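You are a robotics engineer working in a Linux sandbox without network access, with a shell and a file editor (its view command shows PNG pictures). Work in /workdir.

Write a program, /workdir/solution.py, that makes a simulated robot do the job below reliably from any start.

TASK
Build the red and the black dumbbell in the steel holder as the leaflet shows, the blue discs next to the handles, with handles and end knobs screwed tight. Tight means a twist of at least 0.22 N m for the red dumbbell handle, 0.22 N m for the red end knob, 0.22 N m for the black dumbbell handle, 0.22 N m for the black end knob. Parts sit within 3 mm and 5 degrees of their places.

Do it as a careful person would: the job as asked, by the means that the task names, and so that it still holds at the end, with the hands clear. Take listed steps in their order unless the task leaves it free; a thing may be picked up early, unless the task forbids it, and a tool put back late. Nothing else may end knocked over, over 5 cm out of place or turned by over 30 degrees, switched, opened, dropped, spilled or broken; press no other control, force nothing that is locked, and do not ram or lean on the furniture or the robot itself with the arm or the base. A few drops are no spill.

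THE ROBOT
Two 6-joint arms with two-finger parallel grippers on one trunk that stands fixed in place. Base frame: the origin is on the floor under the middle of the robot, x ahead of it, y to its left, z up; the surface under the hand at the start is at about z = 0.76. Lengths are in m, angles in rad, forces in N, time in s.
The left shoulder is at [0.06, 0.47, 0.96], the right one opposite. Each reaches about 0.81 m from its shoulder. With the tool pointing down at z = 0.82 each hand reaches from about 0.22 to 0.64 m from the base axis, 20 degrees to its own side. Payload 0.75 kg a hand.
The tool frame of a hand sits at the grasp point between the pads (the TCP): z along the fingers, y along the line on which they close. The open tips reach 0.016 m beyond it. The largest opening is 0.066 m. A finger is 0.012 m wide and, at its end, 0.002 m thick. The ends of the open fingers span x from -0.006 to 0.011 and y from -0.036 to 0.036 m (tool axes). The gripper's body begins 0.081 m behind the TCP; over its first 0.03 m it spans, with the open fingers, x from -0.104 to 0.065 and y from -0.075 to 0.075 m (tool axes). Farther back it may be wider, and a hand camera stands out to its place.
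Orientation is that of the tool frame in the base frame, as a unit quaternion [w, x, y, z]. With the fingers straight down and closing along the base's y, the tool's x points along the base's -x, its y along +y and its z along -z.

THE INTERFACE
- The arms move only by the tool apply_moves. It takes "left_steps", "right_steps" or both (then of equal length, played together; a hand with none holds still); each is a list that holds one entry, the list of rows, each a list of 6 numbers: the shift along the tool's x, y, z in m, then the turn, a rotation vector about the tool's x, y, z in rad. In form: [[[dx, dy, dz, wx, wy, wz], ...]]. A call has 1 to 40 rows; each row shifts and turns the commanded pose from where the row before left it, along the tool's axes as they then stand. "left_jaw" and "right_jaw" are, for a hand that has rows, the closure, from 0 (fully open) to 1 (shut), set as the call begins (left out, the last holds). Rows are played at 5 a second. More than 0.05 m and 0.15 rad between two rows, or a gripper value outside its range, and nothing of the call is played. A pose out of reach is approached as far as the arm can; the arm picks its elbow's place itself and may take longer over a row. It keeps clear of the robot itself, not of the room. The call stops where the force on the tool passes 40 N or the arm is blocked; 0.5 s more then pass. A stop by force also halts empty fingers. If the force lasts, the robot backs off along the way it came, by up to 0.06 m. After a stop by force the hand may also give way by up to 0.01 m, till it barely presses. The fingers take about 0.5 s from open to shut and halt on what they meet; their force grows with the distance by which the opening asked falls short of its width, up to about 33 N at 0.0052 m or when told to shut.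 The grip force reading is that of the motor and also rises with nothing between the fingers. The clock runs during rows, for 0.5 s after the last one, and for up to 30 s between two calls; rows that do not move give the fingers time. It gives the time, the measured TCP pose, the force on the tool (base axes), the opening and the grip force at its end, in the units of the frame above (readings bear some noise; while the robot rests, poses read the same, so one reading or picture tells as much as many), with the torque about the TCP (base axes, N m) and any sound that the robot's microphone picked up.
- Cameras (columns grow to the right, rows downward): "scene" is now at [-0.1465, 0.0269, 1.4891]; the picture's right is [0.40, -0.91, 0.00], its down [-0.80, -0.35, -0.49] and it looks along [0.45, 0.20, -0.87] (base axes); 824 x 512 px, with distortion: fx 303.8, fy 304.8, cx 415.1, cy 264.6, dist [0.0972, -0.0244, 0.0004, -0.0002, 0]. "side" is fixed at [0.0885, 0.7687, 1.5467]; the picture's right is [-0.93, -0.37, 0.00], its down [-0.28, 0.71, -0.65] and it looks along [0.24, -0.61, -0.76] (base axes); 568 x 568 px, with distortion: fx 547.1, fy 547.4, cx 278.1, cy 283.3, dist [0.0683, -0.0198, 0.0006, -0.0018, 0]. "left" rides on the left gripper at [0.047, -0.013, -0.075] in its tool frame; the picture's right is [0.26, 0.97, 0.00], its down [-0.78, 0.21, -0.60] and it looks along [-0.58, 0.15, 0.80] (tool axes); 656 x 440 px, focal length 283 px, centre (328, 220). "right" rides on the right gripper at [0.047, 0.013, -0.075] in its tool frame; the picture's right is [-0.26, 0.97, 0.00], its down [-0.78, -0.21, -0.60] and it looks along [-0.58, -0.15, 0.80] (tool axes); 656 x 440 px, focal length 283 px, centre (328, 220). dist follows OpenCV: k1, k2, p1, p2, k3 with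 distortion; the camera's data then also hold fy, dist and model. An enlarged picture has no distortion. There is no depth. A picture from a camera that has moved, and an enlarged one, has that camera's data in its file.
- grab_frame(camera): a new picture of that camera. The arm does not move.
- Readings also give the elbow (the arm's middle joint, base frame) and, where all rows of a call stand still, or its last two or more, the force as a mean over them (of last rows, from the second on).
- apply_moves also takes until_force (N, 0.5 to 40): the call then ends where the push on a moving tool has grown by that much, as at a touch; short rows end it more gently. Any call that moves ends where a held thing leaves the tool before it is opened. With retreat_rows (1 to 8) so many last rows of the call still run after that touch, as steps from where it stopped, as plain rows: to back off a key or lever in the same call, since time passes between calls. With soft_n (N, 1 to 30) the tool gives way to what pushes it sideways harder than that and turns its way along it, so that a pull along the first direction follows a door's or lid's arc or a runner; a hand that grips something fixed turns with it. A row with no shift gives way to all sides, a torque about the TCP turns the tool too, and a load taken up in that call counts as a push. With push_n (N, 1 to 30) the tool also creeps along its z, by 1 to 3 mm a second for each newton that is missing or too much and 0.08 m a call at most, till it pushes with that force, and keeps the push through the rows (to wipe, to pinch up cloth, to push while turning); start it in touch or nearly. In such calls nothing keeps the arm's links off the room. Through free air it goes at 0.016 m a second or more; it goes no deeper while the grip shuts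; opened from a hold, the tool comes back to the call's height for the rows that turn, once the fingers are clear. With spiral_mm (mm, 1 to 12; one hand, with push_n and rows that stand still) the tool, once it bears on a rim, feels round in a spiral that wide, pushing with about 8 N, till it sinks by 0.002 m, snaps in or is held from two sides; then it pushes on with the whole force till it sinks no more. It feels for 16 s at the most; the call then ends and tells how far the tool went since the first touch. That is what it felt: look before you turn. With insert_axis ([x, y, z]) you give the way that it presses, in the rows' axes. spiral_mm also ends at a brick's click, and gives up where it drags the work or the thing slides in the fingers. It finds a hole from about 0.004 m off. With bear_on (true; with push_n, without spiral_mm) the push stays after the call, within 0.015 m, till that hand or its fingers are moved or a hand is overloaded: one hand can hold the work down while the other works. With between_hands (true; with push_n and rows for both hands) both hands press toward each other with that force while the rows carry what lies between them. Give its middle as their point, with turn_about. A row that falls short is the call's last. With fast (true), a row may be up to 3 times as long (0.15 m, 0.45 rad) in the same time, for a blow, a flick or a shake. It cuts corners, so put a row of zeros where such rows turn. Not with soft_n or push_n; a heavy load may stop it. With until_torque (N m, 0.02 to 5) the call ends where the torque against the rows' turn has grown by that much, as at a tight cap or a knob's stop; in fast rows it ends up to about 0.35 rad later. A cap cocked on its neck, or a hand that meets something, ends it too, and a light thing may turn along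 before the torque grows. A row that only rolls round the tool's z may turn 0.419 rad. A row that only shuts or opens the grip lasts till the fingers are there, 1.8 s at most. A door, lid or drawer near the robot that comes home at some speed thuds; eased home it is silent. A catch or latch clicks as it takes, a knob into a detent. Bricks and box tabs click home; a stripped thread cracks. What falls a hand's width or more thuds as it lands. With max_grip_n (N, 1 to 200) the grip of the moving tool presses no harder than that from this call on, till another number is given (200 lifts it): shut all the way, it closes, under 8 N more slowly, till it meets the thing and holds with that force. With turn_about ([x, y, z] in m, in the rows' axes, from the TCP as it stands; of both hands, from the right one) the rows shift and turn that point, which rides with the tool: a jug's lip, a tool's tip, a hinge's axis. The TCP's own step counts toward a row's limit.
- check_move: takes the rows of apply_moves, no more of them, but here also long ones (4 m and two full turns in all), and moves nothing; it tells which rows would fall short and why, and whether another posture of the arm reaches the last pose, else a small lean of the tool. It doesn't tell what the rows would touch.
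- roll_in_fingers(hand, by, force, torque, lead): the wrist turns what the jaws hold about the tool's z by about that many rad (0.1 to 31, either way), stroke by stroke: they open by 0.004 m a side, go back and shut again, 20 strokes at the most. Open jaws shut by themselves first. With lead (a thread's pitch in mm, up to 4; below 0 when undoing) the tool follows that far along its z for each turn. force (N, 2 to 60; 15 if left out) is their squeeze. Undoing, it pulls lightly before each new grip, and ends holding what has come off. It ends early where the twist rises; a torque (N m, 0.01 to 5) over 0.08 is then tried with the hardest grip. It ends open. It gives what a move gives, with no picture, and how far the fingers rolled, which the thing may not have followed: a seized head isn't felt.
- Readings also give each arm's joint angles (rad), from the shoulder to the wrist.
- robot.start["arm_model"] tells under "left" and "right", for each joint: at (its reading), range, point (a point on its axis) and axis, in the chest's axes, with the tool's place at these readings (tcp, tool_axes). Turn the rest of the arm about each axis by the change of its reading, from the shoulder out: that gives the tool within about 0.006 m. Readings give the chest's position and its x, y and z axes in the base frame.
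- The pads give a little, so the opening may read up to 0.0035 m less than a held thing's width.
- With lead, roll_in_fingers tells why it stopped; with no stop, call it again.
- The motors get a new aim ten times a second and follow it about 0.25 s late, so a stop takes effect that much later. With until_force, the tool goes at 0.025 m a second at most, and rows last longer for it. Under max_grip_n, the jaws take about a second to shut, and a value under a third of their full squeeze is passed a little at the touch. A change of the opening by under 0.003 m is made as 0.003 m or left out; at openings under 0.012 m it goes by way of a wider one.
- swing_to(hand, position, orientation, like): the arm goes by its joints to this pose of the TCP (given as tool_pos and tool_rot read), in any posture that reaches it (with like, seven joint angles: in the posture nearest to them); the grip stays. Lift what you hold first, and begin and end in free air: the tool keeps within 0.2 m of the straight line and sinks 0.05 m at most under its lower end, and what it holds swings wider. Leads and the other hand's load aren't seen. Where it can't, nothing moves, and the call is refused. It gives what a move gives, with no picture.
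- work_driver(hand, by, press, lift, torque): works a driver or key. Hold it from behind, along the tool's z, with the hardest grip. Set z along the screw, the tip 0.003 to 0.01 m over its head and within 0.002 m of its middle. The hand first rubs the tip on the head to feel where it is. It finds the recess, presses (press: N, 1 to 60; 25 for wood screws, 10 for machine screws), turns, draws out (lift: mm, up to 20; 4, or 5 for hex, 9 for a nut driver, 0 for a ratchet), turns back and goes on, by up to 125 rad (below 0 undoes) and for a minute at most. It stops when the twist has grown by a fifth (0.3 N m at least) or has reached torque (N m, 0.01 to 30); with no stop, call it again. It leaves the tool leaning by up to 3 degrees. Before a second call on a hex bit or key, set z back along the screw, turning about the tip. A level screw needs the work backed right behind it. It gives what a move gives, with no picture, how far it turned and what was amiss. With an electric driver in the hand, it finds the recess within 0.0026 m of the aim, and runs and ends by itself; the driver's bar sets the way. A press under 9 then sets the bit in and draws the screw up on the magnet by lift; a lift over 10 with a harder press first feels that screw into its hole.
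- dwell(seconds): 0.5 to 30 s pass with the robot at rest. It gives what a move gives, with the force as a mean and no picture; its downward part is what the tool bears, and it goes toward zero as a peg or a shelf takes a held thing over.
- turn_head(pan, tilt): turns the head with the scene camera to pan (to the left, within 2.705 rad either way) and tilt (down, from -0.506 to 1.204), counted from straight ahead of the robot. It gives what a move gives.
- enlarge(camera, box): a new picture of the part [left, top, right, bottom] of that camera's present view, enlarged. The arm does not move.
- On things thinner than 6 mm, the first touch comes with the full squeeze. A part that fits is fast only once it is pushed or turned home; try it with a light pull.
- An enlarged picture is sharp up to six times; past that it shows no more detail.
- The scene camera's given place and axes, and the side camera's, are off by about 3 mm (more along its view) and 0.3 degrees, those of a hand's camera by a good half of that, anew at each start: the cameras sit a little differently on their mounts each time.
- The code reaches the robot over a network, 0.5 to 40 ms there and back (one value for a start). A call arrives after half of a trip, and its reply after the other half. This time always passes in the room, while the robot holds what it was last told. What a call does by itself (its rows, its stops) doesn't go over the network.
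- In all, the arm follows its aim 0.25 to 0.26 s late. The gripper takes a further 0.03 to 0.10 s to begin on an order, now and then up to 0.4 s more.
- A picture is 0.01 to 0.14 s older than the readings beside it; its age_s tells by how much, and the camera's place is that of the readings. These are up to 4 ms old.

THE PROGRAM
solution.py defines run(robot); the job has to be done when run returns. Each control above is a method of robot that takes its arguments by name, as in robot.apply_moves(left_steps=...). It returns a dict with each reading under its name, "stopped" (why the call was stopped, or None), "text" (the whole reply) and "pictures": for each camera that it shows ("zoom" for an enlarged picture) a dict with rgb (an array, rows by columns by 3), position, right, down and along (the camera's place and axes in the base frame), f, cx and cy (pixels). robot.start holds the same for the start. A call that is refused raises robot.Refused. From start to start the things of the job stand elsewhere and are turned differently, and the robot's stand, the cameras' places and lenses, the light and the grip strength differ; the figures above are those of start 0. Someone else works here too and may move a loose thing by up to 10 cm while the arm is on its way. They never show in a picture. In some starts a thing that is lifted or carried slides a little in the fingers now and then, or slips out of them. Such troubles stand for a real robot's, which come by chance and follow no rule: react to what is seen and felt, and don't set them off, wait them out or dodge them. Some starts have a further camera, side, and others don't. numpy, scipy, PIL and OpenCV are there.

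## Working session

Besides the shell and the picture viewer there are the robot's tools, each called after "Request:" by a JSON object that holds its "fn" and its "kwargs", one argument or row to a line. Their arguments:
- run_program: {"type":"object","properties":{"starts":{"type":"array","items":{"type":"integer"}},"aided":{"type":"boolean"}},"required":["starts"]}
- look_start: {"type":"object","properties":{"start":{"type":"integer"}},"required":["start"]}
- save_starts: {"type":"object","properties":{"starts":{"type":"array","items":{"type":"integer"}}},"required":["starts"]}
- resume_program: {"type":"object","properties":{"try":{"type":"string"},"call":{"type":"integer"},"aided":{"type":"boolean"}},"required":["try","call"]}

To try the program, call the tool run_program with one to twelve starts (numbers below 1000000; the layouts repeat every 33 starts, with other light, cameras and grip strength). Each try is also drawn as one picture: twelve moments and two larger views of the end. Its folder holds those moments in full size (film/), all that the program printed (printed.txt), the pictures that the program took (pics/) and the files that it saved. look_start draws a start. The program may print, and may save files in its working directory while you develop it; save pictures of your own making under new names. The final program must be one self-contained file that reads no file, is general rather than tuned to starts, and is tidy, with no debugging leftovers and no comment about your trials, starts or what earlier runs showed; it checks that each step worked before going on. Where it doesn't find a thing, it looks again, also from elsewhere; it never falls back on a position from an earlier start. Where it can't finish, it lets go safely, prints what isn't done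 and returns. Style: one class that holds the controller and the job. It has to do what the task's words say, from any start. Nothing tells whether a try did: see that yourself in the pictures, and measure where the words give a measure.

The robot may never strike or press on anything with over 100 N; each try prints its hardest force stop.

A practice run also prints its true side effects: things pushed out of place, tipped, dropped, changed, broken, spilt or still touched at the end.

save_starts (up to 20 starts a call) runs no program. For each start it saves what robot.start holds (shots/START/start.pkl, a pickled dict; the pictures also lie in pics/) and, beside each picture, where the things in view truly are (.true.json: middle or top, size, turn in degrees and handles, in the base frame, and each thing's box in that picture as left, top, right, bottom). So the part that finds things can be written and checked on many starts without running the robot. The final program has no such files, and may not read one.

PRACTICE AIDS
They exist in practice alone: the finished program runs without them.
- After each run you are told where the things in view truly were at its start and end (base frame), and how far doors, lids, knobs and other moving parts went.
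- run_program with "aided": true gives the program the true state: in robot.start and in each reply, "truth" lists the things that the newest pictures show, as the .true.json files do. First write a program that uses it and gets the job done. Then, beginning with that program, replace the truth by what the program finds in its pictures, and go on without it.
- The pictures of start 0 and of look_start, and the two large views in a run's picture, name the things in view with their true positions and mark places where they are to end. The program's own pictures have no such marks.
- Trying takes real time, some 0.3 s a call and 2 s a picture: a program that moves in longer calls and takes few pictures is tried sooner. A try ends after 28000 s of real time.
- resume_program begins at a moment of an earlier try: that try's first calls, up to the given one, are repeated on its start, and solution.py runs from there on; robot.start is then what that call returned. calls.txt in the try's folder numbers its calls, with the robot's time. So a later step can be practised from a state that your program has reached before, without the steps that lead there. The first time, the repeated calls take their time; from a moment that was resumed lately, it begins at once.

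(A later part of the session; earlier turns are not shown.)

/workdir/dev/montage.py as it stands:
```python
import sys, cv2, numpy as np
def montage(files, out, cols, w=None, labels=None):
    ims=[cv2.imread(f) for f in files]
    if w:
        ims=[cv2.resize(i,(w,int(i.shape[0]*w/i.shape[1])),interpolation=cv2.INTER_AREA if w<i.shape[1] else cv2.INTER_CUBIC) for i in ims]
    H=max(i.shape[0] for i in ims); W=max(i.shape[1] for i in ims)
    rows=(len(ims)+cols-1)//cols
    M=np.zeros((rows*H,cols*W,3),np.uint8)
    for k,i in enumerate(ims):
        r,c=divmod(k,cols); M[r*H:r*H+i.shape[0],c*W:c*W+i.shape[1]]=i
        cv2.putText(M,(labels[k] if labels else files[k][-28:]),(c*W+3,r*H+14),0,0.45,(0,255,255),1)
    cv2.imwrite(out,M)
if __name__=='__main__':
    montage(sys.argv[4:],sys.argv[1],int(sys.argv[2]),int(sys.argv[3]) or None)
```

Request:
{"fn": "run_program", "kwargs": {
  "starts": [1],
  "aided": true
}}

```text
start 1: the program ran to its end; ended at 100 s after 107 calls; force stops 0; side effects: none; picture: runs/006_start1/film.png
truly, at the start (base frame, m): steel dumbbell holder middle [0.352, 0.156, 0.77], turned 150.0 degrees; red dumbbell end middle [0.445, 0.435, 0.809], turned -90.0 degrees; small weight disc middle [0.285, 0.523, 0.771], turned -90.0 degrees; middle weight disc middle [0.365, -0.115, 0.773], turned -90.0 degrees; large weight disc middle [0.365, 0.347, 0.774], turned -90.0 degrees; large weight disc middle [0.285, -0.027, 0.774], turned -90.0 degrees; middle weight disc middle [0.285, -0.203, 0.773], turned -90.0 degrees; small weight disc middle [0.285, 0.435, 0.771], turned -90.0 degrees; black dumbbell end middle [0.445, -0.115, 0.809], turned -90.0 degrees; small weight disc middle [0.365, -0.203,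 0.771], turned -90.0 degrees; middle weight disc middle [0.365, 0.435, 0.773], turned -90.0 degrees; large weight disc middle [0.285, 0.347, 0.774], turned -90.0 degrees; large weight disc middle [0.285, -0.115, 0.774], turned -90.0 degrees; middle weight disc middle [0.365, 0.523, 0.773], turned -90.0 degrees; small weight disc middle [0.365, -0.027, 0.771], turned -90.0 degrees; red dumbbell handle middle [0.445, 0.523, 0.86], turned -90.0 degrees
truly, at the end (base frame, m): steel dumbbell holder middle [0.352, 0.156, 0.77], turned 150.0 degrees; red dumbbell end middle [0.445, 0.435, 0.809], turned -90.0 degrees; small weight disc middle [0.285, 0.523, 0.771], turned -90.0 degrees; middle weight disc middle [0.365, -0.115, 0.773], turned -90.0 degrees; large weight disc middle [0.365, 0.347, 0.774], turned -90.0 degrees; large weight disc middle [0.285, -0.027, 0.774], turned -90.0 degrees; middle weight disc middle [0.285, -0.203, 0.773], turned -90.0 degrees; small weight disc middle [0.285, 0.435, 0.771], turned -90.0 degrees; black dumbbell end middle [0.445, -0.115, 0.809], turned -90.0 degrees; small weight disc middle [0.365, -0.203, 0.771], turned -90.0 degrees; middle weight disc middle [0.365, 0.435, 0.773], turned -90.0 degrees; large weight disc middle [0.285, 0.347, 0.774], turned -90.0 degrees; large weight disc middle [0.285, -0.115, 0.774], turned -90.0 degrees; middle weight disc middle [0.365, 0.523, 0.773], turned -90.0 degrees; small weight disc middle [0.365, -0.027, 0.771], turned -90.0 degrees; red dumbbell handle middle [0.445, 0.523, 0.86], turned -90.0 degrees
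[-0.2, 0.9, -1.4]
[0, 0, -1] [-0.9  0.4 -1.8] [-0.23  0.46  0.  ] [1.0, -0.7, 0.2]
[0, 0, -1] [1.1 0.2 0. ] [-0.34  0.    0.  ] [3.6, -0.5, 1.3]
[0, 0, -1] [0.9 0.1 0.5] [-0.34 -0.11  0.  ] [3.1, -1.1, 1.6]
[0, 0, -1] [ 1.3 -0.1  1.8] [-0.23 -0.34  0.  ] [3.7, -0.3, 2.4]
[0, 0, -1] [0.8 0.2 2. ] [-0.23 -0.23  0.  ] [3.2, 0.0, 1.2]
t 23.994080543518066
0 [0.307 0.402 0.9  ] 0.55 [4.  0.4 4. ] [-0.26 -0.79  0.05]
1 [0.311 0.383 0.968] 1.25 [-1.9  1.8 -4.4] [0.13 0.8  0.06]
2 [0.305 0.407 0.9  ] 0.17 [ 2.4 -2.1  4.9] [-0.5  -0.85  0.44]
3 [0.317 0.392 0.901] 1.43 [-2.1  1.9  0.5] [-0.17 -0.15 -0.19]
4 [0.317 0.388 0.931] 1.45 [-2.4  0.5 -3.8] [-0.05  0.57 -0.04]
5 [0.328 0.435 0.99 ] -1.89 [ -8.1 -22.8 -35. ] [ -0.86   0.32 -88.92]
6 [0.291 0.395 0.998] 0.46 [ 29.8  18.3 -42. ] [  0.59   1.35 137.45]
7 [0.304 0.395 0.927] 0.74 [17.8 19.1 28.9] [1.2000e-01 1.2400e+00 1.2173e+02]
8 [0.318 0.43  0.99 ] -1.46 [-33.7 -19.5  27.1] [ -0.27   1.37 123.03]
9 [0.299 0.411 0.923] -0.06 [16.2 -8.9 33.4] [ -1.23   1.01 122.41]
10 [0.3   0.404 0.921] 0.29 [17.4  1.3 31.2] [ -0.83   0.87 121.77]
11 [0.296 0.421 0.955] -0.43 [  8.3 -23.9  26.7] [  0.41   1.2  122.86]
12 [0.322 0.429 0.909] -1.66 [-34.1 -18.3  30.2] [ -0.63   1.32 122.51]
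13 [0.319 0.392 0.9  ] 1.51 [-3.7 36.1 30. ] [ -0.45   1.5  122.31]
14 [0.304 0.413 0.9  ] -0.2 [10.1  7.7 29.8] [-1.4000e-01 -1.3800e+00 -1.7354e+02]
15 [0.296 0.419 0.95 ] -0.38 [24.  -3.8 26.1] [  -0.93   -0.67 -173.21]
16 [0.298 0.433 0.993] -0.81 [ 22.7 -17.4 -17.1] [  16.21   -7.6  -147.97]
17 [0.293 0.426 0.991] -0.54 [ 32.2  -5.  -12.1] [  17.24   -8.11 -148.66]
18 [0.298 0.415 0.931] -0.24 [ 25.9  10.  -15. ] [  17.18   -8.36 -148.96]
19 [0.299 0.399 0.935] 0.48 [ 20.6  39.7 -16.7] [  17.     -8.14 -149.  ]
20 [0.305 0.385 0.974] 1.03 [-10.   66.  -26.3] [  16.12   -8.2  -148.37]
21 [0.29  0.421 0.992] -0.34 [ 30.1  10.  -15.2] [  16.58   -8.1  -147.39]
22 [0.319 0.442 0.996] -1.54 [ -1.3 -19.3 -19.2] [ 10.96  -9.57 -89.32]
23 [0.332 0.44  0.995] -1.94 [-14.4 -18.  -18.2] [ 12.04 -13.36 -67.65]
24 [0.315 0.439 0.99 ] -1.4 [  1.9  -3.9 -17.6] [ 12.17 -13.39 -68.68]
25 [0.288 0.413 0.991] -0.08 [ -5.  39. -25.] [ 12.37 -14.09 -67.8 ]
26 [0.301 0.436 0.992] -0.94 [  2.4  11.  -22.4] [ 11.97 -13.54 -67.89]
27 [0.324 0.425 0.9  ] -1.84 [ 10.6   1.2 -13.2] [ 12.1  -14.17 -67.49]
28 [0.305 0.391 0.942] 0.88 [-24.1  39.4 -32.7] [ 11.94 -12.6  -68.63]
29 [0.322 0.394 0.9  ] 1.72 [-17.3  20.9 -23.5] [ 12.42 -14.07 -68.5 ]
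t 83.66602945327759
```

```bash
cd /workdir; head -42 runs/006_start1/printed.txt; ls runs/006_start1
```

```text
/workdir/runs/006_start1 True 2
(array([0.4, 3.5, 0.2]), array([ 0.69, -0.11, -0.11]))
(array([ 0.6, -2. ,  0.4]), array([-0.11,  0.34,  0.  ]))
zero (array([-0.5, -1.8, -0.4]), array([-0.23,  0.23,  0.  ]))
zero (array([-0.6, -1.8, -0.5]), array([-0.23,  0.23,  0.  ]))
zero (array([-0.7, -1.7, -0.6]), array([-0.23,  0.23,  0.  ]))
[1, 0, 0] [-2.7 -1.  -0.5] [-0.23  0.23  0.  ] [0.1, -0.5, 0.4]
[1, 0, 0] [-4.6 -0.9 -0.4] [-0.23  0.23  0.  ] [-3.9, -0.4, -2.1]
[1, 0, 0] [-4.8 -0.6 -0.4] [-0.23  0.11  0.  ] [-4.8, 0.4, -2.1]
[1, 0, 0] [-4.4 -0.1 -0.8] [-0.23  0.23  0.  ] [-4.3, -0.6, -1.8]
[1, 0, 0] [-3.3 -0.6 -0.2] [-0.23  0.11  0.  ] [-4.2, -0.1, -1.2]
[1, 0, 0] [-4.4 -0.3 -1. ] [-0.23  0.23  0.  ] [-4.9, 0.4, -1.7]
[-1, 0, 0] [-2.3 -0.3 -0.9] [-0.23  0.23  0.  ] [-2.4, 0.6, -1.5]
[-1, 0, 0] [-0.1 -0.4 -0.8] [-0.23  0.11  0.  ] [1.6, 0.0, 0.6]
[-1, 0, 0] [ 1.7 -0.4 -1. ] [-0.23  0.23  0.  ] [4.9, -1.1, 0.6]
[-1, 0, 0] [ 2.1 -0.3 -0.5] [-0.23  0.    0.  ] [6.2, -0.7, 1.6]
[-1, 0, 0] [ 2.1  0.  -0.5] [-0.23  0.11  0.  ] [4.4, -0.9, 1.3]
[-1, 0, 0] [2.7 0.4 0. ] [-0.23  0.    0.  ] [4.9, -1.0, 0.4]
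[0, 1, 0] [ 1.4 -1.7 -0.5] [-0.23  0.11  0.  ] [6.6, -0.9, 1.4]
[0, 1, 0] [ 1.  -1.5 -0.9] [-0.23  0.23  0.11] [5.0, -1.1, 1.6]
[0, 1, 0] [ 1.  -1.9 -1. ] [-0.23  0.23  0.11] [4.1, -1.2, 2.6]
[0, 1, 0] [ 1.  -1.9 -1.3] [-0.23  0.23  0.11] [4.1, -0.8, 2.3]
[0, 1, 0] [ 1.2 -1.9 -1.2] [-0.23  0.23  0.  ] [3.9, -0.9, -0.4]
[0, 1, 0] [ 1.6 -1.5 -1.1] [-0.23  0.23  0.11] [4.6, -2.0, 1.3]
[0, -1, 0] [ 1.4  0.5 -1.3] [-0.23  0.23  0.11] [4.7, -0.4, 1.2]
[0, -1, 0] [ 1.2  1.7 -1.4] [-0.23  0.23 -0.11] [3.2, 0.5, -0.3]
[0, -1, 0] [ 0.7  1.3 -1.2] [-0.23  0.23 -0.11] [3.0, 0.0, -0.2]
[0, -1, 0] [ 0.4  1.  -1.4] [-0.23  0.23  0.  ] [5.0, 0.4, 0.3]
[0, -1, 0] [ 0.2  1.  -1.3] [-0.23  0.23  0.  ] [1.3, 0.4, -0.4]
[0, -1, 0] [-0.2  1.2 -1.3] [-0.23  0.23  0.  ] [2.2, 0.0, -1.5]
[0, 0, 1] [-1.3  1.1 -3.3] [-0.23  0.46  0.  ] [0.3, -0.1, -0.8]
[0, 0, 1] [-1.9  1.3 -5.2] [-0.11  0.69  0.  ] [-1.1, 0.6, -2.0]
[0, 0, 1] [-2.7  1.  -6.3] [-0.11  0.92  0.  ] [-1.0, 0.0, -3.3]
[0, 0, 1] [-2.2  1.  -6.7] [-0.11  0.92  0.  ] [0.1, 1.1, -4.2]
[0, 0, 1] [-2.1  0.4 -6.9] [-0.11  0.92  0.  ] [-0.7, -0.1, -3.2]
[0, 0, 1] [-2.4  0.5 -6.6] [-0.11  0.92  0.  ] [0.0, -0.3, -3.2]
[0, 0, -1] [-2.3  0.5 -4.3] [-0.11  0.92  0.  ] [-0.2, 0.9, -1.4]
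[0, 0, -1] [-0.9  0.4 -1.8] [-0.23  0.46  0.  ] [1.0, -0.7, 0.2]
[0, 0, -1] [1.1 0.2 0. ] [-0.34  0.    0.  ] [3.6, -0.5, 1.3]
[0, 0, -1] [0.9 0.1 0.5] [-0.34 -0.11  0.  ] [3.1, -1.1, 1.6]
[0, 0, -1] [ 1.3 -0.1  1.8] [-0.23 -0.34  0.  ] [3.7, -0.3, 2.4]
[0, 0, -1] [0.8 0.2 2. ] [-0.23 -0.23  0.  ] [3.2, 0.0, 1.2]
calls.txt
film
film.png
log.pkl
pics
printed.txt
solution.py
```

View /workdir/runs/005_start27/pics/000_side.png

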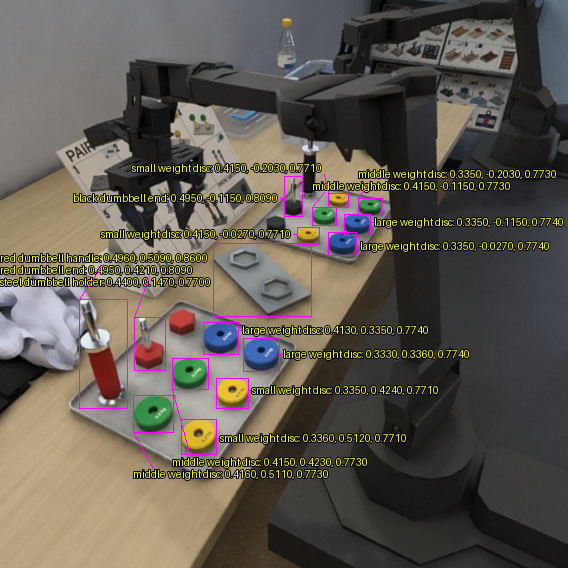

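```bash
cd /workdir; ls runs/006_start1/pics | grep png | tr '\n' ' '; python3 dev/montage.py dev/m1.png 3 0 runs/006_start1/pics/0{12,49,51,53,55,57}_left.png
```

```text
000_left.png 000_right.png 000_scene.png 000_side.png 014_left.png 021_left.png 029_left.png 037_left.png 045_left.png 053_left.png 055_left.png 058_left.png 060_left.png 063_left.png 065_left.png 067_left.png 069_left.png 072_left.png 074_left.png 077_left.png 079_left.png 081_left.png 084_left.png 087_left.png 089_left.png 091_left.png 093_left.png 096_left.png 098_left.png 100_left.png 103_left.png 105_left.png 107_left.png 109_left.png 112_left.png 114_left.png 117_left.png 119_left.png 122_left.png 124_left.png [ WARN:0@0.010] global loadsave.cpp:275 findDecoder imread_('runs/006_start1/pics/012_left.png'): can't open/read file: check file path/integrity
[ WARN:0@0.010] global loadsave.cpp:275 findDecoder imread_('runs/006_start1/pics/049_left.png'): can't open/read file: check file path/integrity
[ WARN:0@0.011] global loadsave.cpp:275 findDecoder imread_('runs/006_start1/pics/051_left.png'): can't open/read file: check file path/integrity
[ WARN:0@0.031] global loadsave.cpp:275 findDecoder imread_('runs/006_start1/pics/057_left.png'): can't open/read file: check file path/integrity
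Traceback (most recent call last):
  File "/workdir/dev/montage.py", line 14, in <module>
    montage(sys.argv[4:],sys.argv[1],int(sys.argv[2]),int(sys.argv[3]) or None)
    ~~~~~~~^^^^^^^^^^^^^^^^^^^^^^^^^^^^^^^^^^^^^^^^^^^^^^^^^^^^^^^^^^^^^^^^^^^^
  File "/workdir/dev/montage.py", line 6, in montage
    H=max(i.shape[0] for i in ims); W=max(i.shape[1] for i in ims)
  File "/workdir/dev/montage.py", line 6, in <genexpr>
    H=max(i.shape[0] for i in ims); W=max(i.shape[1] for i in ims)
          ^^^^^^^
AttributeError: 'NoneType' object has no attribute 'shape'
```

View /workdir/dev/m1.png

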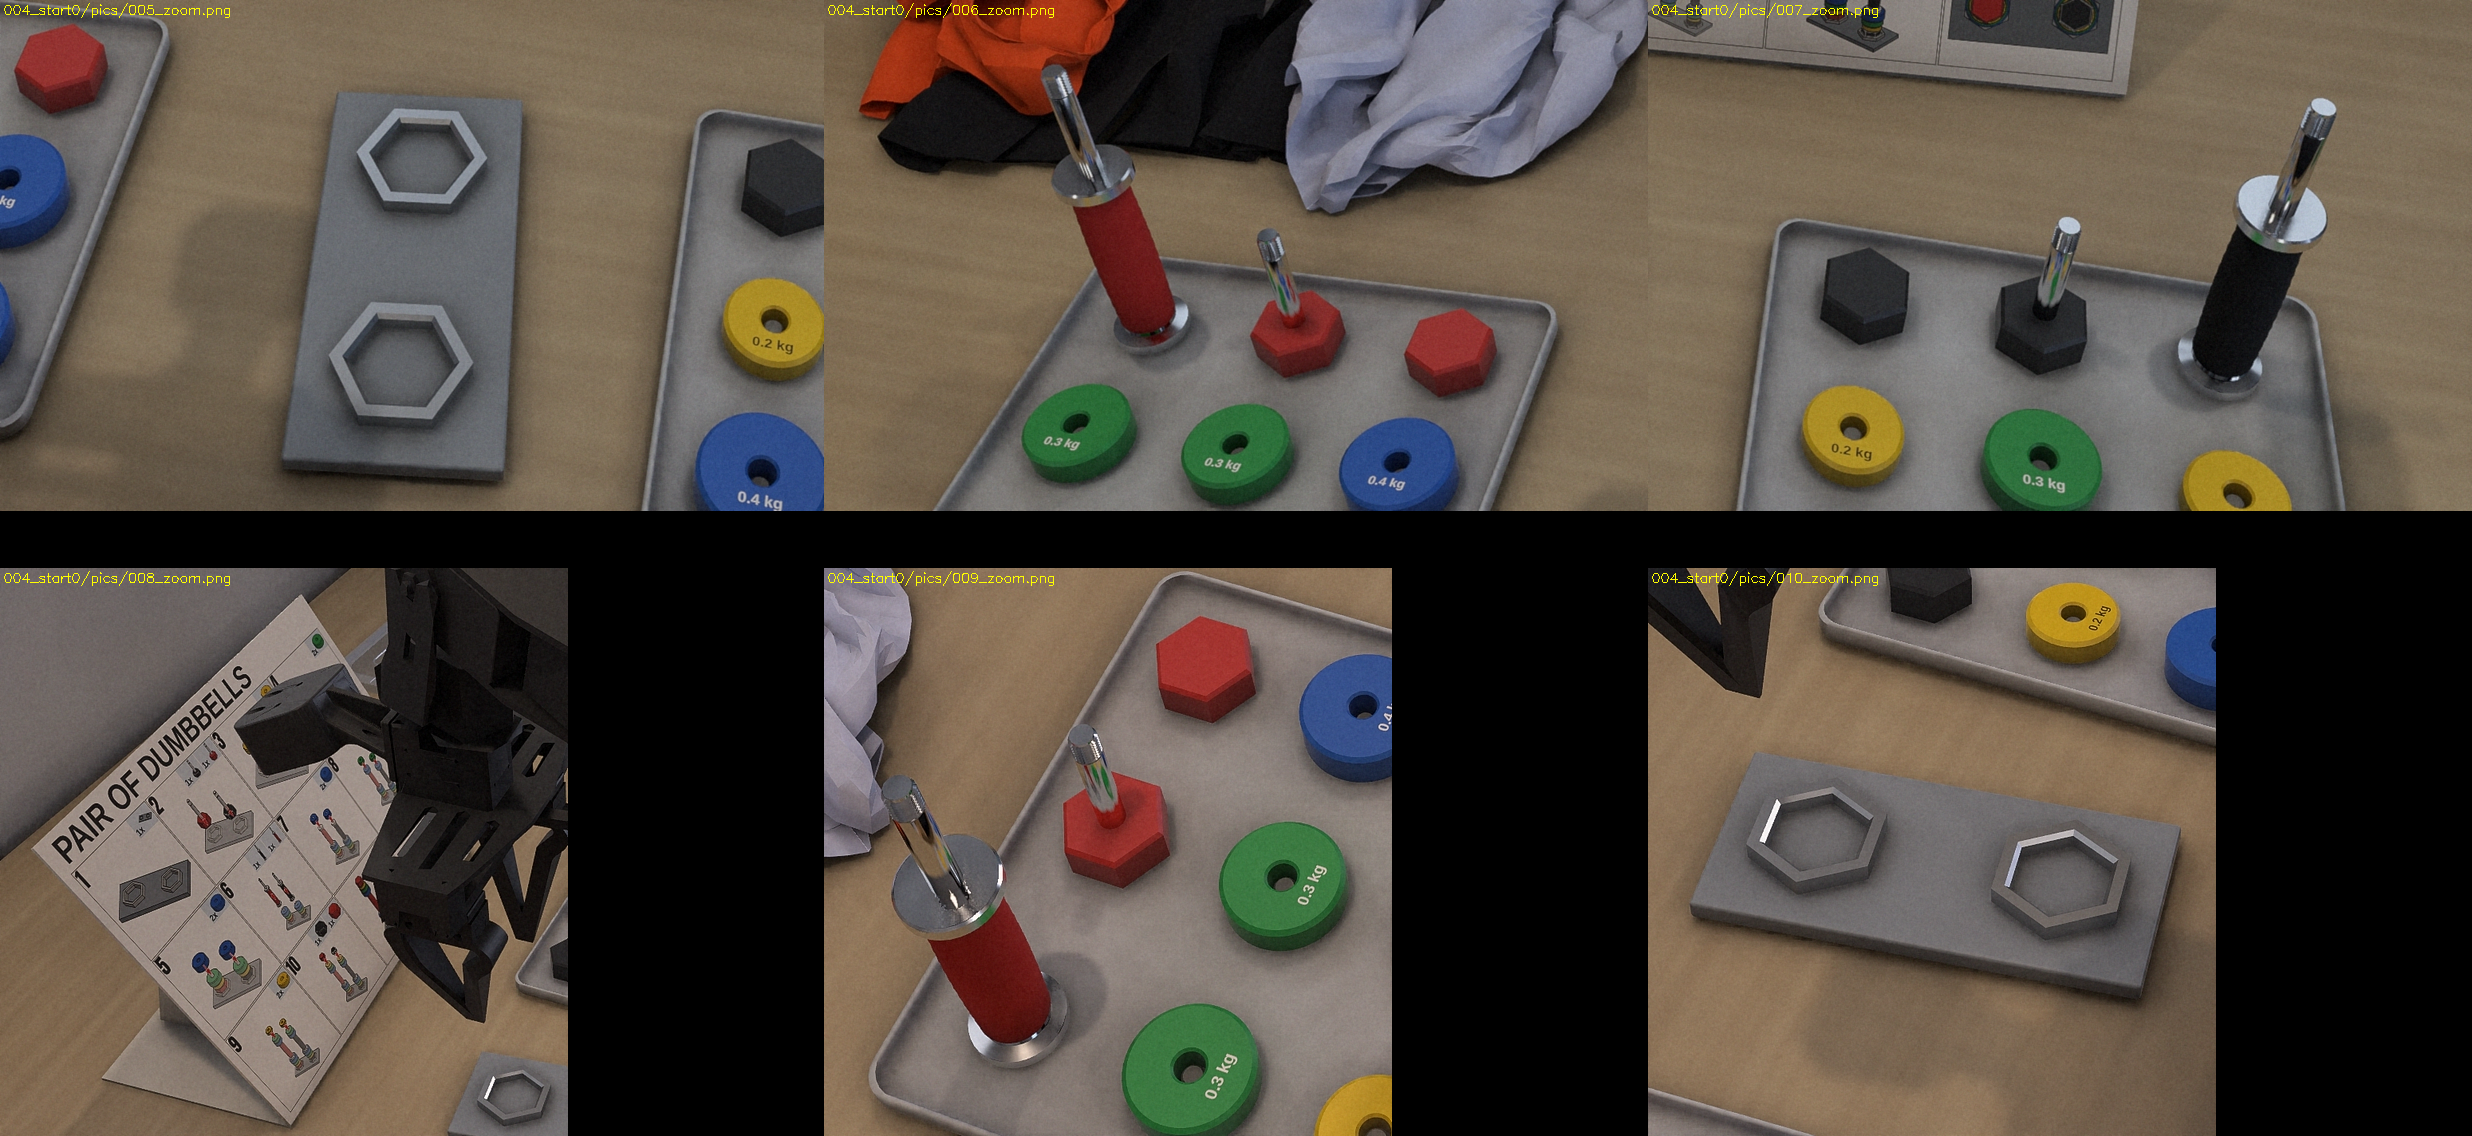

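```bash
cd /workdir; python3 dev/montage.py dev/m1.png 2 0 runs/006_start1/pics/0{14,55,58,60}_left.png
```

```text
(no output)
```

View /workdir/dev/m1.png

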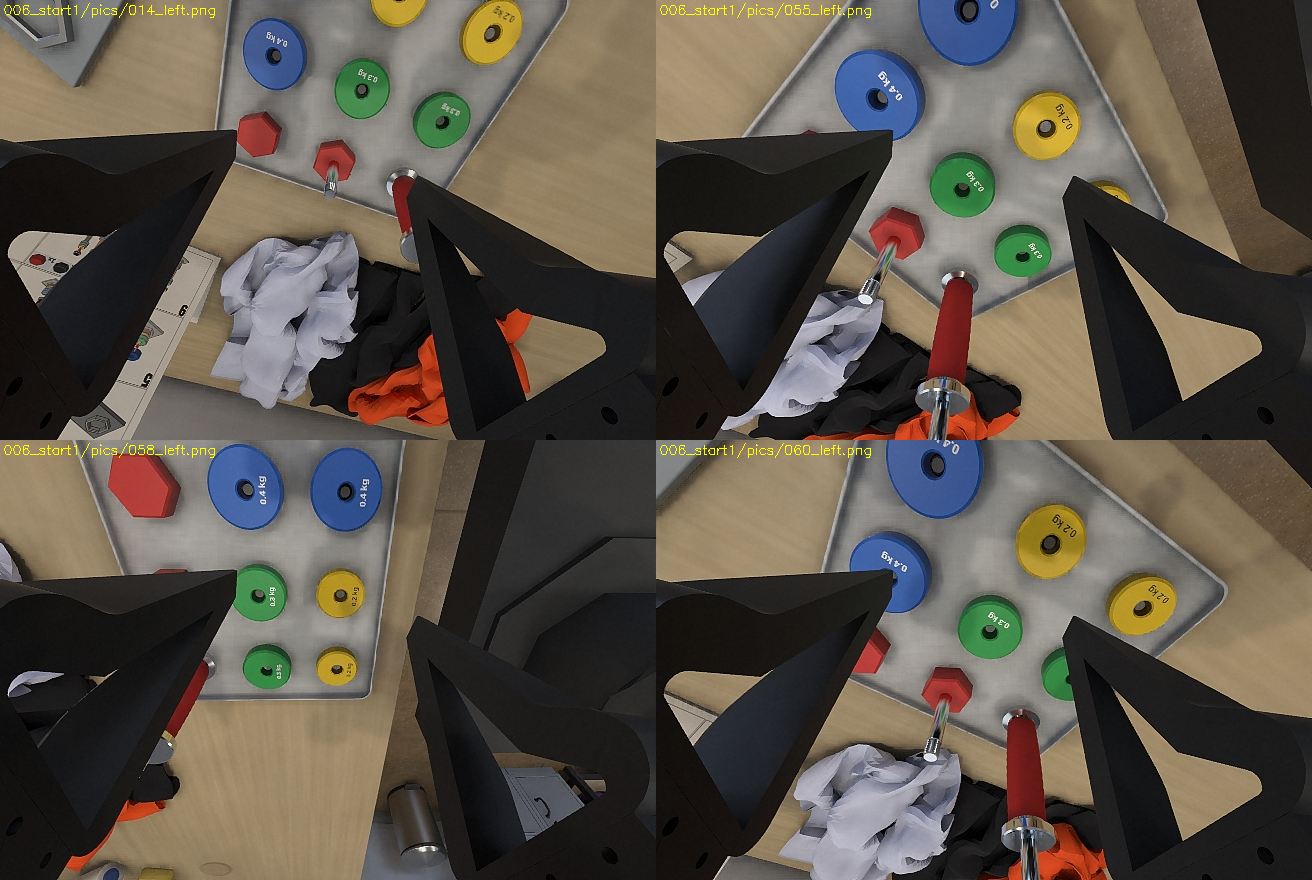

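```bash
cd /workdir; cat > dev/pnp.py <<'EOF'
import numpy as np, cv2, pickle, json, glob
from scipy.spatial.transform import Rotation as Rot
from scipy.optimize import least_squares
def quat(q): return Rot.from_quat([q[1],q[2],q[3],q[0]]).as_matrix()
def rv(v): return Rot.from_rotvec(v).as_matrix()
def lg(R): return Rot.from_matrix(R).as_rotvec()
DISC={'small':('yellow',.024,.015),'middle':('green',.027,.0175),'large':('blue',.029,.020)}
def camR(p):
    R=np.stack([p['right'],p['down'],p['along']],1); u,_,vt=np.linalg.svd(R); return u@vt
def proj(p,C,R,X):
    d=(X-C)@R; return np.stack([p['cx']+p['f']*d[...,0]/d[...,2],p['cy']+p['f']*d[...,1]/d[...,2]],-1)
def classes(rgb):
    hsv=cv2.cvtColor(cv2.GaussianBlur(rgb,(0,0),0.7),cv2.COLOR_RGB2HSV); h,s,v=[hsv[...,i].astype(int) for i in range(3)]
    return dict(yellow=(h>17)&(h<32)&(s>165)&(v>70),green=(h>50)&(h<85)&(s>90)&(v>35),blue=(h>100)&(h<122)&(s>110)&(v>55))
def ring(r,z,n=64):
    a=np.arange(n)*2*np.pi/n; return np.stack([r*np.cos(a),r*np.sin(a),np.full(n,z)],1)
def disc(r,t,c=0.002): return np.vstack([ring(r-c,t),ring(r,t-c),ring(r,c),ring(r-c,0)])
def hull(uv):
    i=cv2.convexHull(uv.astype(np.float32),returnPoints=False)[:,0]
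    a,b=i,np.roll(i,-1); t=uv[b]-uv[a]; n=np.stack([t[:,1],-t[:,0]],1); n/=np.linalg.norm(n,axis=1)[:,None]+1e-9
    n*=np.sign(((uv[a]-uv.mean(0))*n).sum(1))[:,None]
    return a,b,n
def search(img,mask,uv,n,reach):
    s=np.arange(-reach-3,reach+3.01,0.5); P=(uv[:,None]+n[:,None]*s[None,:,None]).astype(np.float32)
    pr=cv2.remap(img,P[...,0],P[...,1],cv2.INTER_LINEAR); m=cv2.remap(mask.astype(np.float32),P[...,0],P[...,1],cv2.INTER_LINEAR)
    g=np.linalg.norm(pr[:,7:-5]-pr[:,5:-7],axis=2)
    ok=(m[:,2:-10]>0.5)&(m[:,10:-2]<0.5)&(pr[:,12:].max(2)>60)
    sc=g*ok; k=sc.argmax(1); k=np.clip(k,1,g.shape[1]-2); i=np.arange(len(k))
    a,b,c=g[i,k-1],g[i,k],g[i,k+1]; off=s[6:-6][k]+0.5*np.clip(0.5*(a-c)/(a-2*b+c-1e-6),-1,1)
    H,W=img.shape[:2]; inside=(P[...,0].min(1)>0)&(P[...,0].max(1)<W-1)&(P[...,1].min(1)>0)&(P[...,1].max(1)<H-1)
    return off,(sc[i,k]>8)&inside
def solve(p,things,dims=None,verbose=False):
    img=p['rgb'].astype(np.float32); cl=classes(p['rgb']); C=np.array(p['position']); R=camR(p)
    ds=[(DISC[t['name'].split()[0]],np.array([*t['centre'][:2],0.764])) for t in things if 'disc' in t['name']]
    blobs={}
    for k,m in cl.items():
        n,lab,st,cen=cv2.connectedComponentsWithStats(m.astype(np.uint8)); blobs[k]=[(cen[i],st[i,4]) for i in range(1,n) if st[i,4]>150]
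    best=(0,None)
    pred=[proj(p,C,R,c+[0,0,d[2]/2]) for d,c in ds]
    def pairs(sh):
        out=[]
        for (d,c),u in zip(ds,pred):
            if ((c-C)@R)[2]<0.05: continue
            b=[(np.linalg.norm(b[0]-u-sh),tuple(b[0])) for b in blobs[d[0]]]
            if b and min(b)[0]<18: out.append((c+[0,0,d[2]/2],np.array(min(b)[1])))
        return out
    for (d,c),u in zip(ds,pred):
        for b in blobs[d[0]]:
            if np.linalg.norm(b[0]-u)<60:
                q=pairs(b[0]-u)
                if len(q)>best[0]: best=(len(q),q)
    if best[0]<3: return None
    X=np.array([q[0] for q in best[1]]);U=np.array([q[1] for q in best[1]])
    x=least_squares(lambda x:np.r_[(proj(p,C+x[:3],rv(x[3:])@R,X)-U).ravel()/2,x[:3]/0.01,x[3:]/0.06],np.zeros(6),loss='soft_l1').x
    for reach in (8,5,3,2):
        XX=[];UU=[];NN=[];ID=[]
        for j,(d,c) in enumerate(ds):
            P=disc(d[1],d[2])+c; Cc,Rc=C+x[:3],rv(x[3:])@R
            if (((P-Cc)@Rc)[:,2]<0.03).any(): continue
            uv=proj(p,Cc,Rc,P)
            if abs(uv).max()>2000: continue
            a,b,n=hull(uv); M=(P[a]+P[b])/2; u=proj(p,Cc,Rc,M)
            off,ok=search(img,cl[d[0]],u,n,reach)
            if ok.sum()<12: continue
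            XX.append(M[ok]);UU.append((u+n*off[:,None])[ok]);NN.append(n[ok]);ID+=[j]*ok.sum()
        if len(XX)<3: return None
        X,U,N=map(np.vstack,(XX,UU,NN))
        r=least_squares(lambda x:((proj(p,C+x[:3],rv(x[3:])@R,X)-U)*N).sum(1),x,loss='cauchy',f_scale=0.5); x=r.x
    return dict(C=C+x[:3],R=rv(x[3:])@R,C0=C,R0=R,n=len(XX),rms=np.median(abs(r.fun)),bias=np.median(r.fun),X=X,U=U,N=N,ID=np.array(ID))
def toolerr(o,read,h):
    p=np.array(read[h+'_tool_pos']); Rt=quat(read[h+'_tool_rot']); D=o['R']@o['R0'].T
    pt=o['C']+D@(p-o['C0']); return pt-p,lg(D),Rt
def things(s):
    th={}
    for f in glob.glob(f'/workdir/shots/{s}/pics/*.true.json'):
        for t in json.load(open(f))['things']: th[(t['name'],tuple(t['centre']))]=t
    return list(th.values())
if __name__=='__main__':
    np.set_printoptions(precision=1,suppress=True,linewidth=200)
    L=pickle.load(open('runs/006_start1/log.pkl','rb')); th=things(1)
    for i,l in enumerate(L):
        o=solve(l['pic'],th)
        if o is None: continue
        dp,dw,Rt=toolerr(o,l['read'],'left')
        print(i,o['n'],'%.2f %.2f'%(o['rms'],o['bias']),'dp',dp*1000,'dw',np.degrees(dw),'tool',Rt.T@dp*1000,np.degrees(Rt.T@dw),'q',np.degrees(l['read']['left_joint angles']).round())
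EOF
python3 dev/pnp.py
```

```text
0 5 0.14 0.07 dp [-1.  -2.8  4.9] dw [-4.2  1.2  4.2] tool [ 1.  -2.9 -4.9] [ 4.2  1.2 -4.2] q [  9.  -8.   0. 110.   0.  77.   9.]
1 5 0.19 0.10 dp [ 1.9 -3.   5. ] dw [-4.1  1.9  4.3] tool [-1.9 -3.  -5. ] [ 4.1  1.9 -4.3] q [  9.  -9.   0. 111.   0.  77.   9.]
2 5 0.17 0.09 dp [ 2.4 -2.4  5.1] dw [-4.4  1.9  4.3] tool [-2.4 -2.4 -5.1] [ 4.4  1.8 -4.3] q [  7.  -9.   0. 112.   0.  77.   7.]
3 5 0.20 0.09 dp [ 1.7 -2.6  5.1] dw [-4.2  1.8  4.3] tool [-1.7 -2.6 -5.1] [ 4.2  1.8 -4.3] q [  9.  -9.   0. 112.   0.  77.   9.]
4 6 0.15 0.07 dp [ 1.5 -3.6  4.5] dw [-4.1  1.9  4.2] tool [-1.4 -3.6 -4.5] [ 4.2  1.9 -4.2] q [  9.  -9.   0. 111.   0.  79.   9.]
5 5 0.15 0.06 dp [-0.2 -2.5  4.8] dw [-4.3  1.5  4.2] tool [ 0.2 -2.6 -4.8] [ 4.2  1.4 -4.2] q [  9.  -9.   0. 111.   0.  78.   9.]
6 6 0.19 0.06 dp [-1.8 -2.   5.4] dw [-3.5  1.6  5.5] tool [ 2.5 -0.8 -5.4] [ 2.1  3.1 -5.6] q [ 15. -10.   0. 133.   0.  57.  46.]
7 6 0.12 0.04 dp [-2.6 -4.5  5.3] dw [-3.7  1.8  4.9] tool [ 5.1  1.2 -5.2] [-0.5  4.2 -4.8] q [ 19. -14.   0. 124.   0.  71.  91.]
8 6 0.14 0.04 dp [-2.3 -2.2  4.7] dw [-3.6  1.3  5.6] tool [ 2.6 -1.8 -4.7] [ 3.3  1.8 -5.7] q [ 14. -11.   0. 134.   0.  56.  25.]
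9 6 0.15 0.06 dp [-1.8 -3.1  4.8] dw [-3.4  1.6  5.7] tool [ 3.3  1.4 -4.8] [-1.1  3.5 -5.7] q [ 16.  -8.   0. 132.   0.  57.  98.]
10 6 0.15 0.07 dp [-2.2 -3.9  5.1] dw [-3.5  1.6  5.4] tool [ 4.1  1.8 -5.1] [-1.2  3.8 -5.3] q [ 18. -10.   0. 128.   0.  63. 101.]
11 6 0.18 0.09 dp [-0.1 -5.   5.2] dw [-3.9  1.6  4.9] tool [ 1.4  4.9 -5.2] [-4.2 -0.3 -4.9] q [ 12. -13.   0. 125.   1.  69. 175.]
12 6 0.15 0.07 dp [-0.2 -5.3  5. ] dw [-3.9  1.5  4.8] tool [ 1.3  5.3 -4.9] [-4.2 -0.3 -4.8] q [ 12. -13.   0. 125.   1.  69. 175.]
13 6 0.22 0.05 dp [ 0.2 -5.2  5.3] dw [-3.8  1.5  4.9] tool [ 1.6  5.  -5.2] [-4.1 -0.4 -4.8] q [ 11. -13.   0. 125.   1.  69. 175.]
14 6 0.15 0.03 dp [-1.5 -4.2  6.1] dw [-4.3  1.8  4. ] tool [ 3.9 -2.4 -6. ] [ 2.3  4.1 -4. ] q [ 14. -23.   0. 122.   1.  82.  53.]
15 6 0.25 0.13 dp [-1.1 -4.7  5.5] dw [-3.9  1.7  4.9] tool [ 3.7  3.3 -5.4] [-3.3  2.6 -4.9] q [ 14. -15.   0. 126.   1.  68. 133.]
16 6 0.25 0.14 dp [-0.6 -4.8  5.3] dw [-3.8  1.7  4.9] tool [ 2.9  4.  -5.2] [-3.9  1.4 -5. ] q [ 13. -14.   0. 126.   1.  67. 151.]
17 6 0.21 0.12 dp [-1.  -5.   5.7] dw [-3.9  2.   4.6] tool [ 4.9  1.8 -5.6] [-2.5  3.7 -4.6] q [ 16. -17.   0. 123.   1.  74. 114.]
18 6 0.14 0.05 dp [-2.  -4.   5.6] dw [-3.8  1.5  5.1] tool [ 3.7 -2.8 -5.5] [ 2.7  3.  -5.2] q [ 14. -19.   0. 133.   1.  65.  40.]
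19 9 0.24 0.04 dp [ 1.2 -5.1  5.8] dw [-3.5  1.3  5.3] tool [-1.5  5.1 -5.7] [-2.5 -2.7 -5.3] q [   8.  -13.    0.  130.    1.   63. -144.]
21 6 0.14 0.04 dp [-2.4 -4.3  2.9] dw [-4.2  1.7  4.6] tool [-0.8  4.4 -3.5] [-3.8 -1.1 -5.1] q [  17.  -20.    0.  128.   -7.   65. -175.]
22 6 0.17 0.07 dp [-2.3 -4.1  3.1] dw [-4.3  1.6  4.6] tool [-0.7  4.1 -3.8] [-3.8 -1.  -5.1] q [  17.  -21.    0.  128.   -7.   65. -175.]
23 10 0.14 0.06 dp [-1.4 -1.2  4.5] dw [-5.   1.3  4.3] tool [ 0.6  1.6 -4.5] [-2.7 -0.8 -6.1] q [  10.  -31.    0.  138.    1.   47. -171.]
24 8 0.16 0.03 dp [ 2.2 -2.9  6.3] dw [-4.   1.2  5.4] tool [ 1.3  4.1 -5.9] [-3.6 -1.6 -5.6] q [   5.  -11.    0.  131.    7.   58. -163.]
25 10 0.17 0.04 dp [5.6 1.1 8.8] dw [-4.5  0.4  5.2] tool [ 2.7  7.  -7.3] [-3.  -2.  -5.9] q [  -9.  -17.    0.  140.   27.   51. -148.]
26 10 0.16 0.04 dp [-0.3 -1.9  5.2] dw [-4.9  0.6  4.9] tool [-2.1  0.9 -5. ] [ 0.3 -3.6 -5.9] q [  3. -28.   0. 140.   2.  55. -88.]
27 8 0.21 0.06 dp [ 1.7 -3.4  6.8] dw [-4.6  1.   4.4] tool [ 1.6  4.6 -6. ] [-3.8 -1.2 -5.1] q [   3.  -21.    0.  128.    8.   65. -168.]
28 11 0.29 0.13 dp [ 2.  -5.3  6.8] dw [-4.2  1.4  4.5] tool [ 2.5  6.1 -5.9] [-3.6 -1.  -5.1] q [   6.  -21.    0.  128.    6.   66. -175.]
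29 11 0.20 0.06 dp [-0.3 -4.1  6.8] dw [-4.5  1.   4.5] tool [ 0.5  4.8 -6.3] [-4.  -0.5 -5. ] q [   7.  -21.    0.  128.    6.   66. -175.]
30 5 0.18 0.05 dp [ 3.8 -4.   8.1] dw [-4.3  1.1  4.4] tool [ 1.6  7.1 -6.6] [-3.  -2.  -5.1] q [  -0.  -22.    0.  130.   12.   64. -156.]
31 10 0.15 0.04 dp [-5.2 -1.1  0.3] dw [-4.7  1.2  4.6] tool [ 0.7 -4.8 -2.2] [ 3.  -2.1 -5.6] q [ 20. -34.   0. 142. -20.  58. -43.]
32 11 0.16 0.03 dp [-1.9 -2.2  3.6] dw [-4.8  0.9  4.7] tool [-2.3  0.4 -4. ] [-0.9 -3.4 -5.8] q [   9.  -29.    0.  136.   -5.   58. -111.]
33 6 0.13 0.05 dp [-0.  -0.4  4.4] dw [-3.7  1.3  6. ] tool [ 0.7  0.6 -4.3] [-2.4 -1.5 -6.6] q [  10.  -11.    0.  138.   -2.   41. -163.]
34 6 0.14 0.08 dp [-5.7 -1.8  2.3] dw [-3.5  1.2  5.6] tool [ 4.9 -2.9 -3. ] [ 3.7  1.2 -5.5] q [ 21. -18.   0. 140. -14.  59.  10.]
35 6 0.16 0.03 dp [-2.5 -1.   4.3] dw [-3.2  1.2  6. ] tool [ 2.4  0.2 -4.5] [ 1.8  2.6 -6.2] q [ 14. -10.   0. 139.  -3.  47.  45.]
```

```bash
cd /workdir; cat > dev/kin.py <<'EOF'
import sys; sys.path.insert(0,'/workdir/dev')
from pnp import *
J=[0,1,3,4,5,6]
class Arm:
    def __init__(s,m):
        s.at=np.array(m['at']);s.pt=np.array(m['point'])+[0,0,0.96];s.ax=np.array(m['axis']);s.tcp=np.array(m['tcp'])+[0,0,0.96];s.R=np.array(m['tool_axes']).T
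        u,_,vt=np.linalg.svd(s.R); s.R=u@vt
    def fk(s,q,axes=False):
        R=np.eye(3);t=np.zeros(3);A=[];P=[]
        for j in J:
            a=s.ax[j]/np.linalg.norm(s.ax[j]); A.append(R@a);P.append(R@s.pt[j]+t)
            Q=rv(a*(q[j]-s.at[j])); t=t+R@(s.pt[j]-Q@s.pt[j]); R=R@Q
        return (R@s.tcp+t,R@s.R,np.array(A),np.array(P)) if axes else (R@s.tcp+t,R@s.R)
if __name__=='__main__':
    np.set_printoptions(precision=2,suppress=True,linewidth=200)
    L=pickle.load(open('runs/006_start1/log.pkl','rb')); th=things(1); st=pickle.load(open('shots/1/start.pkl','rb')); arm=Arm(st['arm_model']['left'])
    D=[]
    for l in L:
        o=solve(l['pic'],th)
        q=np.array(l['read']['left_joint angles']); p,R=arm.fk(q); Rt=quat(l['read']['left_tool_rot'])
        if len(D)%6==0: print((p-l['read']['left_tool_pos'])*1000,np.degrees(lg(R@Rt.T)),Rt.T@(l['pic']['position']-l['read']['left_tool_pos'])*1000, np.degrees(lg(Rt.T@camR(l['pic']))))
        if o: D.append((l,o,q,p,R,Rt))
    def campose(x,d):
        l,o,q,p,R,Rt=d; dq=np.zeros(7); dq[J]=x[:6]
        p2,R2=arm.fk(q+dq); Dm=R2@R.T
        C=p2+Dm@(o['C0']-p)+R2@x[6:9]; return C,rv(R2@x[9:12])@Dm@o['R0']
    def res(x):
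        out=[]
        for d in D:
            C,R=campose(x,d); o=d[1]; out.append(((proj(d[0]['pic'],C,R,o['X'][::2])-o['U'][::2])*o['N'][::2]).sum(1)-x[12])
        return np.r_[np.concatenate(out),x[6:9]/0.002*.3,x[9:12]/0.004*.3]
    x=least_squares(res,np.zeros(13),loss='soft_l1').x
    print(np.degrees(x[:6]),x[6:9]*1000,np.degrees(x[9:12]),x[12],np.median(abs(res(x))))
    for d in D:
        C,R=campose(x,d); o=d[1]; Dm=o['R']@R.T; m=o['X'].mean(0)
        print(np.degrees(lg(Dm)),(o['C']+Dm@(m-C)-m)*1000, np.degrees(d[2]).round())
EOF
python3 dev/kin.py
```

```text
[ 0.01 -0.31  0.02] [ 0.09 -0.06 -0.03] [ 47.   -12.8  -74.46] [-31.25 -23.97  72.44]
[ 0.13 -0.23  0.63] [-0.08 -0.02 -0.01] [ 47.22 -12.66 -74.41] [-31.09 -23.96  72.46]
[ 0.48 -0.17  0.01] [ 0.02 -0.12 -0.04] [ 47.48 -12.4  -74.49] [-31.09 -23.95  72.47]
[ 0.16 -0.23  0.45] [-0.03 -0.14  0.05] [ 47.29 -12.43 -74.39] [-31.22 -24.    72.48]
[-0.18  0.17 -0.2 ] [-0.05  0.03 -0.01] [ 47.21 -13.03 -74.44] [-31.25 -24.01  72.45]
[-0.68 -0.3  -0.55] [-0.02  0.16  0.01] [ 47.12 -13.14 -74.64] [-31.1  -23.99  72.43]
[-1.97 -0.43  0.04  4.31  0.51  1.75] [ 2.46  0.53 -2.32] [-0.13 -0.45  0.26] 0.19912713362653545 0.46361369646368994
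[-0.27  0.88 -0.2 ] [-0.11 -0.72 -0.39] [  9.  -8.   0. 110.   0.  77.   9.]
[-0.18  1.51 -0.16] [ 0.17 -0.35  0.08] [  9.  -9.   0. 111.   0.  77.   9.]
[-0.43  1.63 -0.18] [ 0.1  -0.56 -0.02] [  7.  -9.   0. 112.   0.  77.   7.]
[-0.27  1.46 -0.13] [ 0.24 -0.19  0.03] [  9.  -9.   0. 112.   0.  77.   9.]
[-0.18  1.53 -0.13] [-0.47 -0.73 -0.57] [  9.  -9.   0. 111.   0.  79.   9.]
[-0.28  1.09 -0.19] [-0.18 -0.27 -0.41] [  9.  -9.   0. 111.   0.  78.   9.]
[-0.4   0.77 -0.27] [ 0.3   0.87 -0.17] [ 15. -10.   0. 133.   0.  57.  46.]
[-0.4   0.38 -0.04] [-0.02  0.08 -0.44] [ 19. -14.   0. 124.   0.  71.  91.]
[-0.34  0.6  -0.18] [ 0.26  0.29 -0.6 ] [ 14. -11.   0. 134.   0.  56.  25.]
[-0.39  0.36 -0.08] [-0.15  0.66 -0.71] [ 16.  -8.   0. 132.   0.  57.  98.]
[-0.39  0.25 -0.06] [ 0.08  0.39 -0.51] [ 18. -10.   0. 128.   0.  63. 101.]
[ 0.03  0.15 -0.11] [0.09 0.33 0.11] [ 12. -13.   0. 125.   1.  69. 175.]
[ 0.05  0.12 -0.18] [-0.01  0.08 -0.25] [ 12. -13.   0. 125.   1.  69. 175.]
[ 0.1   0.16 -0.13] [0.13 0.35 0.03] [ 11. -13.   0. 125.   1.  69. 175.]
[-0.63  0.86 -0.02] [-0.22  0.11 -0.16] [ 14. -23.   0. 122.   1.  82.  53.]
[-0.32  0.22 -0.09] [-0.01  0.24 -0.07] [ 14. -15.   0. 126.   1.  68. 133.]
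[-0.15  0.16 -0.1 ] [ 0.09  0.42 -0.11] [ 13. -14.   0. 126.   1.  67. 151.]
[-0.41  0.55 -0.  ] [-0.02  0.23 -0.06] [ 16. -17.   0. 123.   1.  74. 114.]
[-0.32  0.74 -0.1 ] [-0.02  0.55 -0.28] [ 14. -19.   0. 133.   1.  65.  40.]
[ 0.67  0.34 -0.08] [-0.25  0.41 -1.31] [   8.  -13.    0.  130.    1.   63. -144.]
[-0.02  0.03 -0.16] [ 0.27 -0.16 -0.44] [  17.  -20.    0.  128.   -7.   65. -175.]
[-0.07 -0.04 -0.16] [ 0.56 -0.09 -0.19] [  17.  -21.    0.  128.   -7.   65. -175.]
[-0.18 -0.09 -0.09] [-0.13 -0.3   0.43] [  10.  -31.    0.  138.    1.   47. -171.]
[ 0.02  0.2  -0.09] [-0.51  0.05 -0.04] [   5.  -11.    0.  131.    7.   58. -163.]
[-0.05  0.36 -0.09] [-0.83 -0.01  0.49] [  -9.  -17.    0.  140.   27.   51. -148.]
[-0.12  0.37 -0.02] [-0.04 -0.24  1.18] [  3. -28.   0. 140.   2.  55. -88.]
[-0.08  0.12 -0.07] [0.03 0.21 0.52] [   3.  -21.    0.  128.    8.   65. -168.]
[ 0.28  0.33 -0.  ] [ 0.16  0.19 -0.45] [   6.  -21.    0.  128.    6.   66. -175.]
[-0.1  -0.2  -0.06] [-0.18  0.04  0.96] [   7.  -21.    0.  128.    6.   66. -175.]
[ 0.34  0.51 -0.16] [0.05 0.38 0.61] [  -0.  -22.    0.  130.   12.   64. -156.]
[-0.09  0.32 -0.05] [ 0.81 -0.37  0.37] [ 20. -34.   0. 142. -20.  58. -43.]
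[0.05 0.09 0.08] [ 0.79  0.42 -0.22] [   9.  -29.    0.  136.   -5.   58. -111.]
[ 0.11  0.14 -0.06] [-0.24 -0.12 -0.19] [  10.  -11.    0.  138.   -2.   41. -163.]
[-0.15  0.56 -0.12] [ 0.41  0.44 -0.3 ] [ 21. -18.   0. 140. -14.  59.  10.]
[-0.28  0.64 -0.18] [ 0.45  0.99 -0.32] [ 14. -10.   0. 139.  -3.  47.  45.]
```

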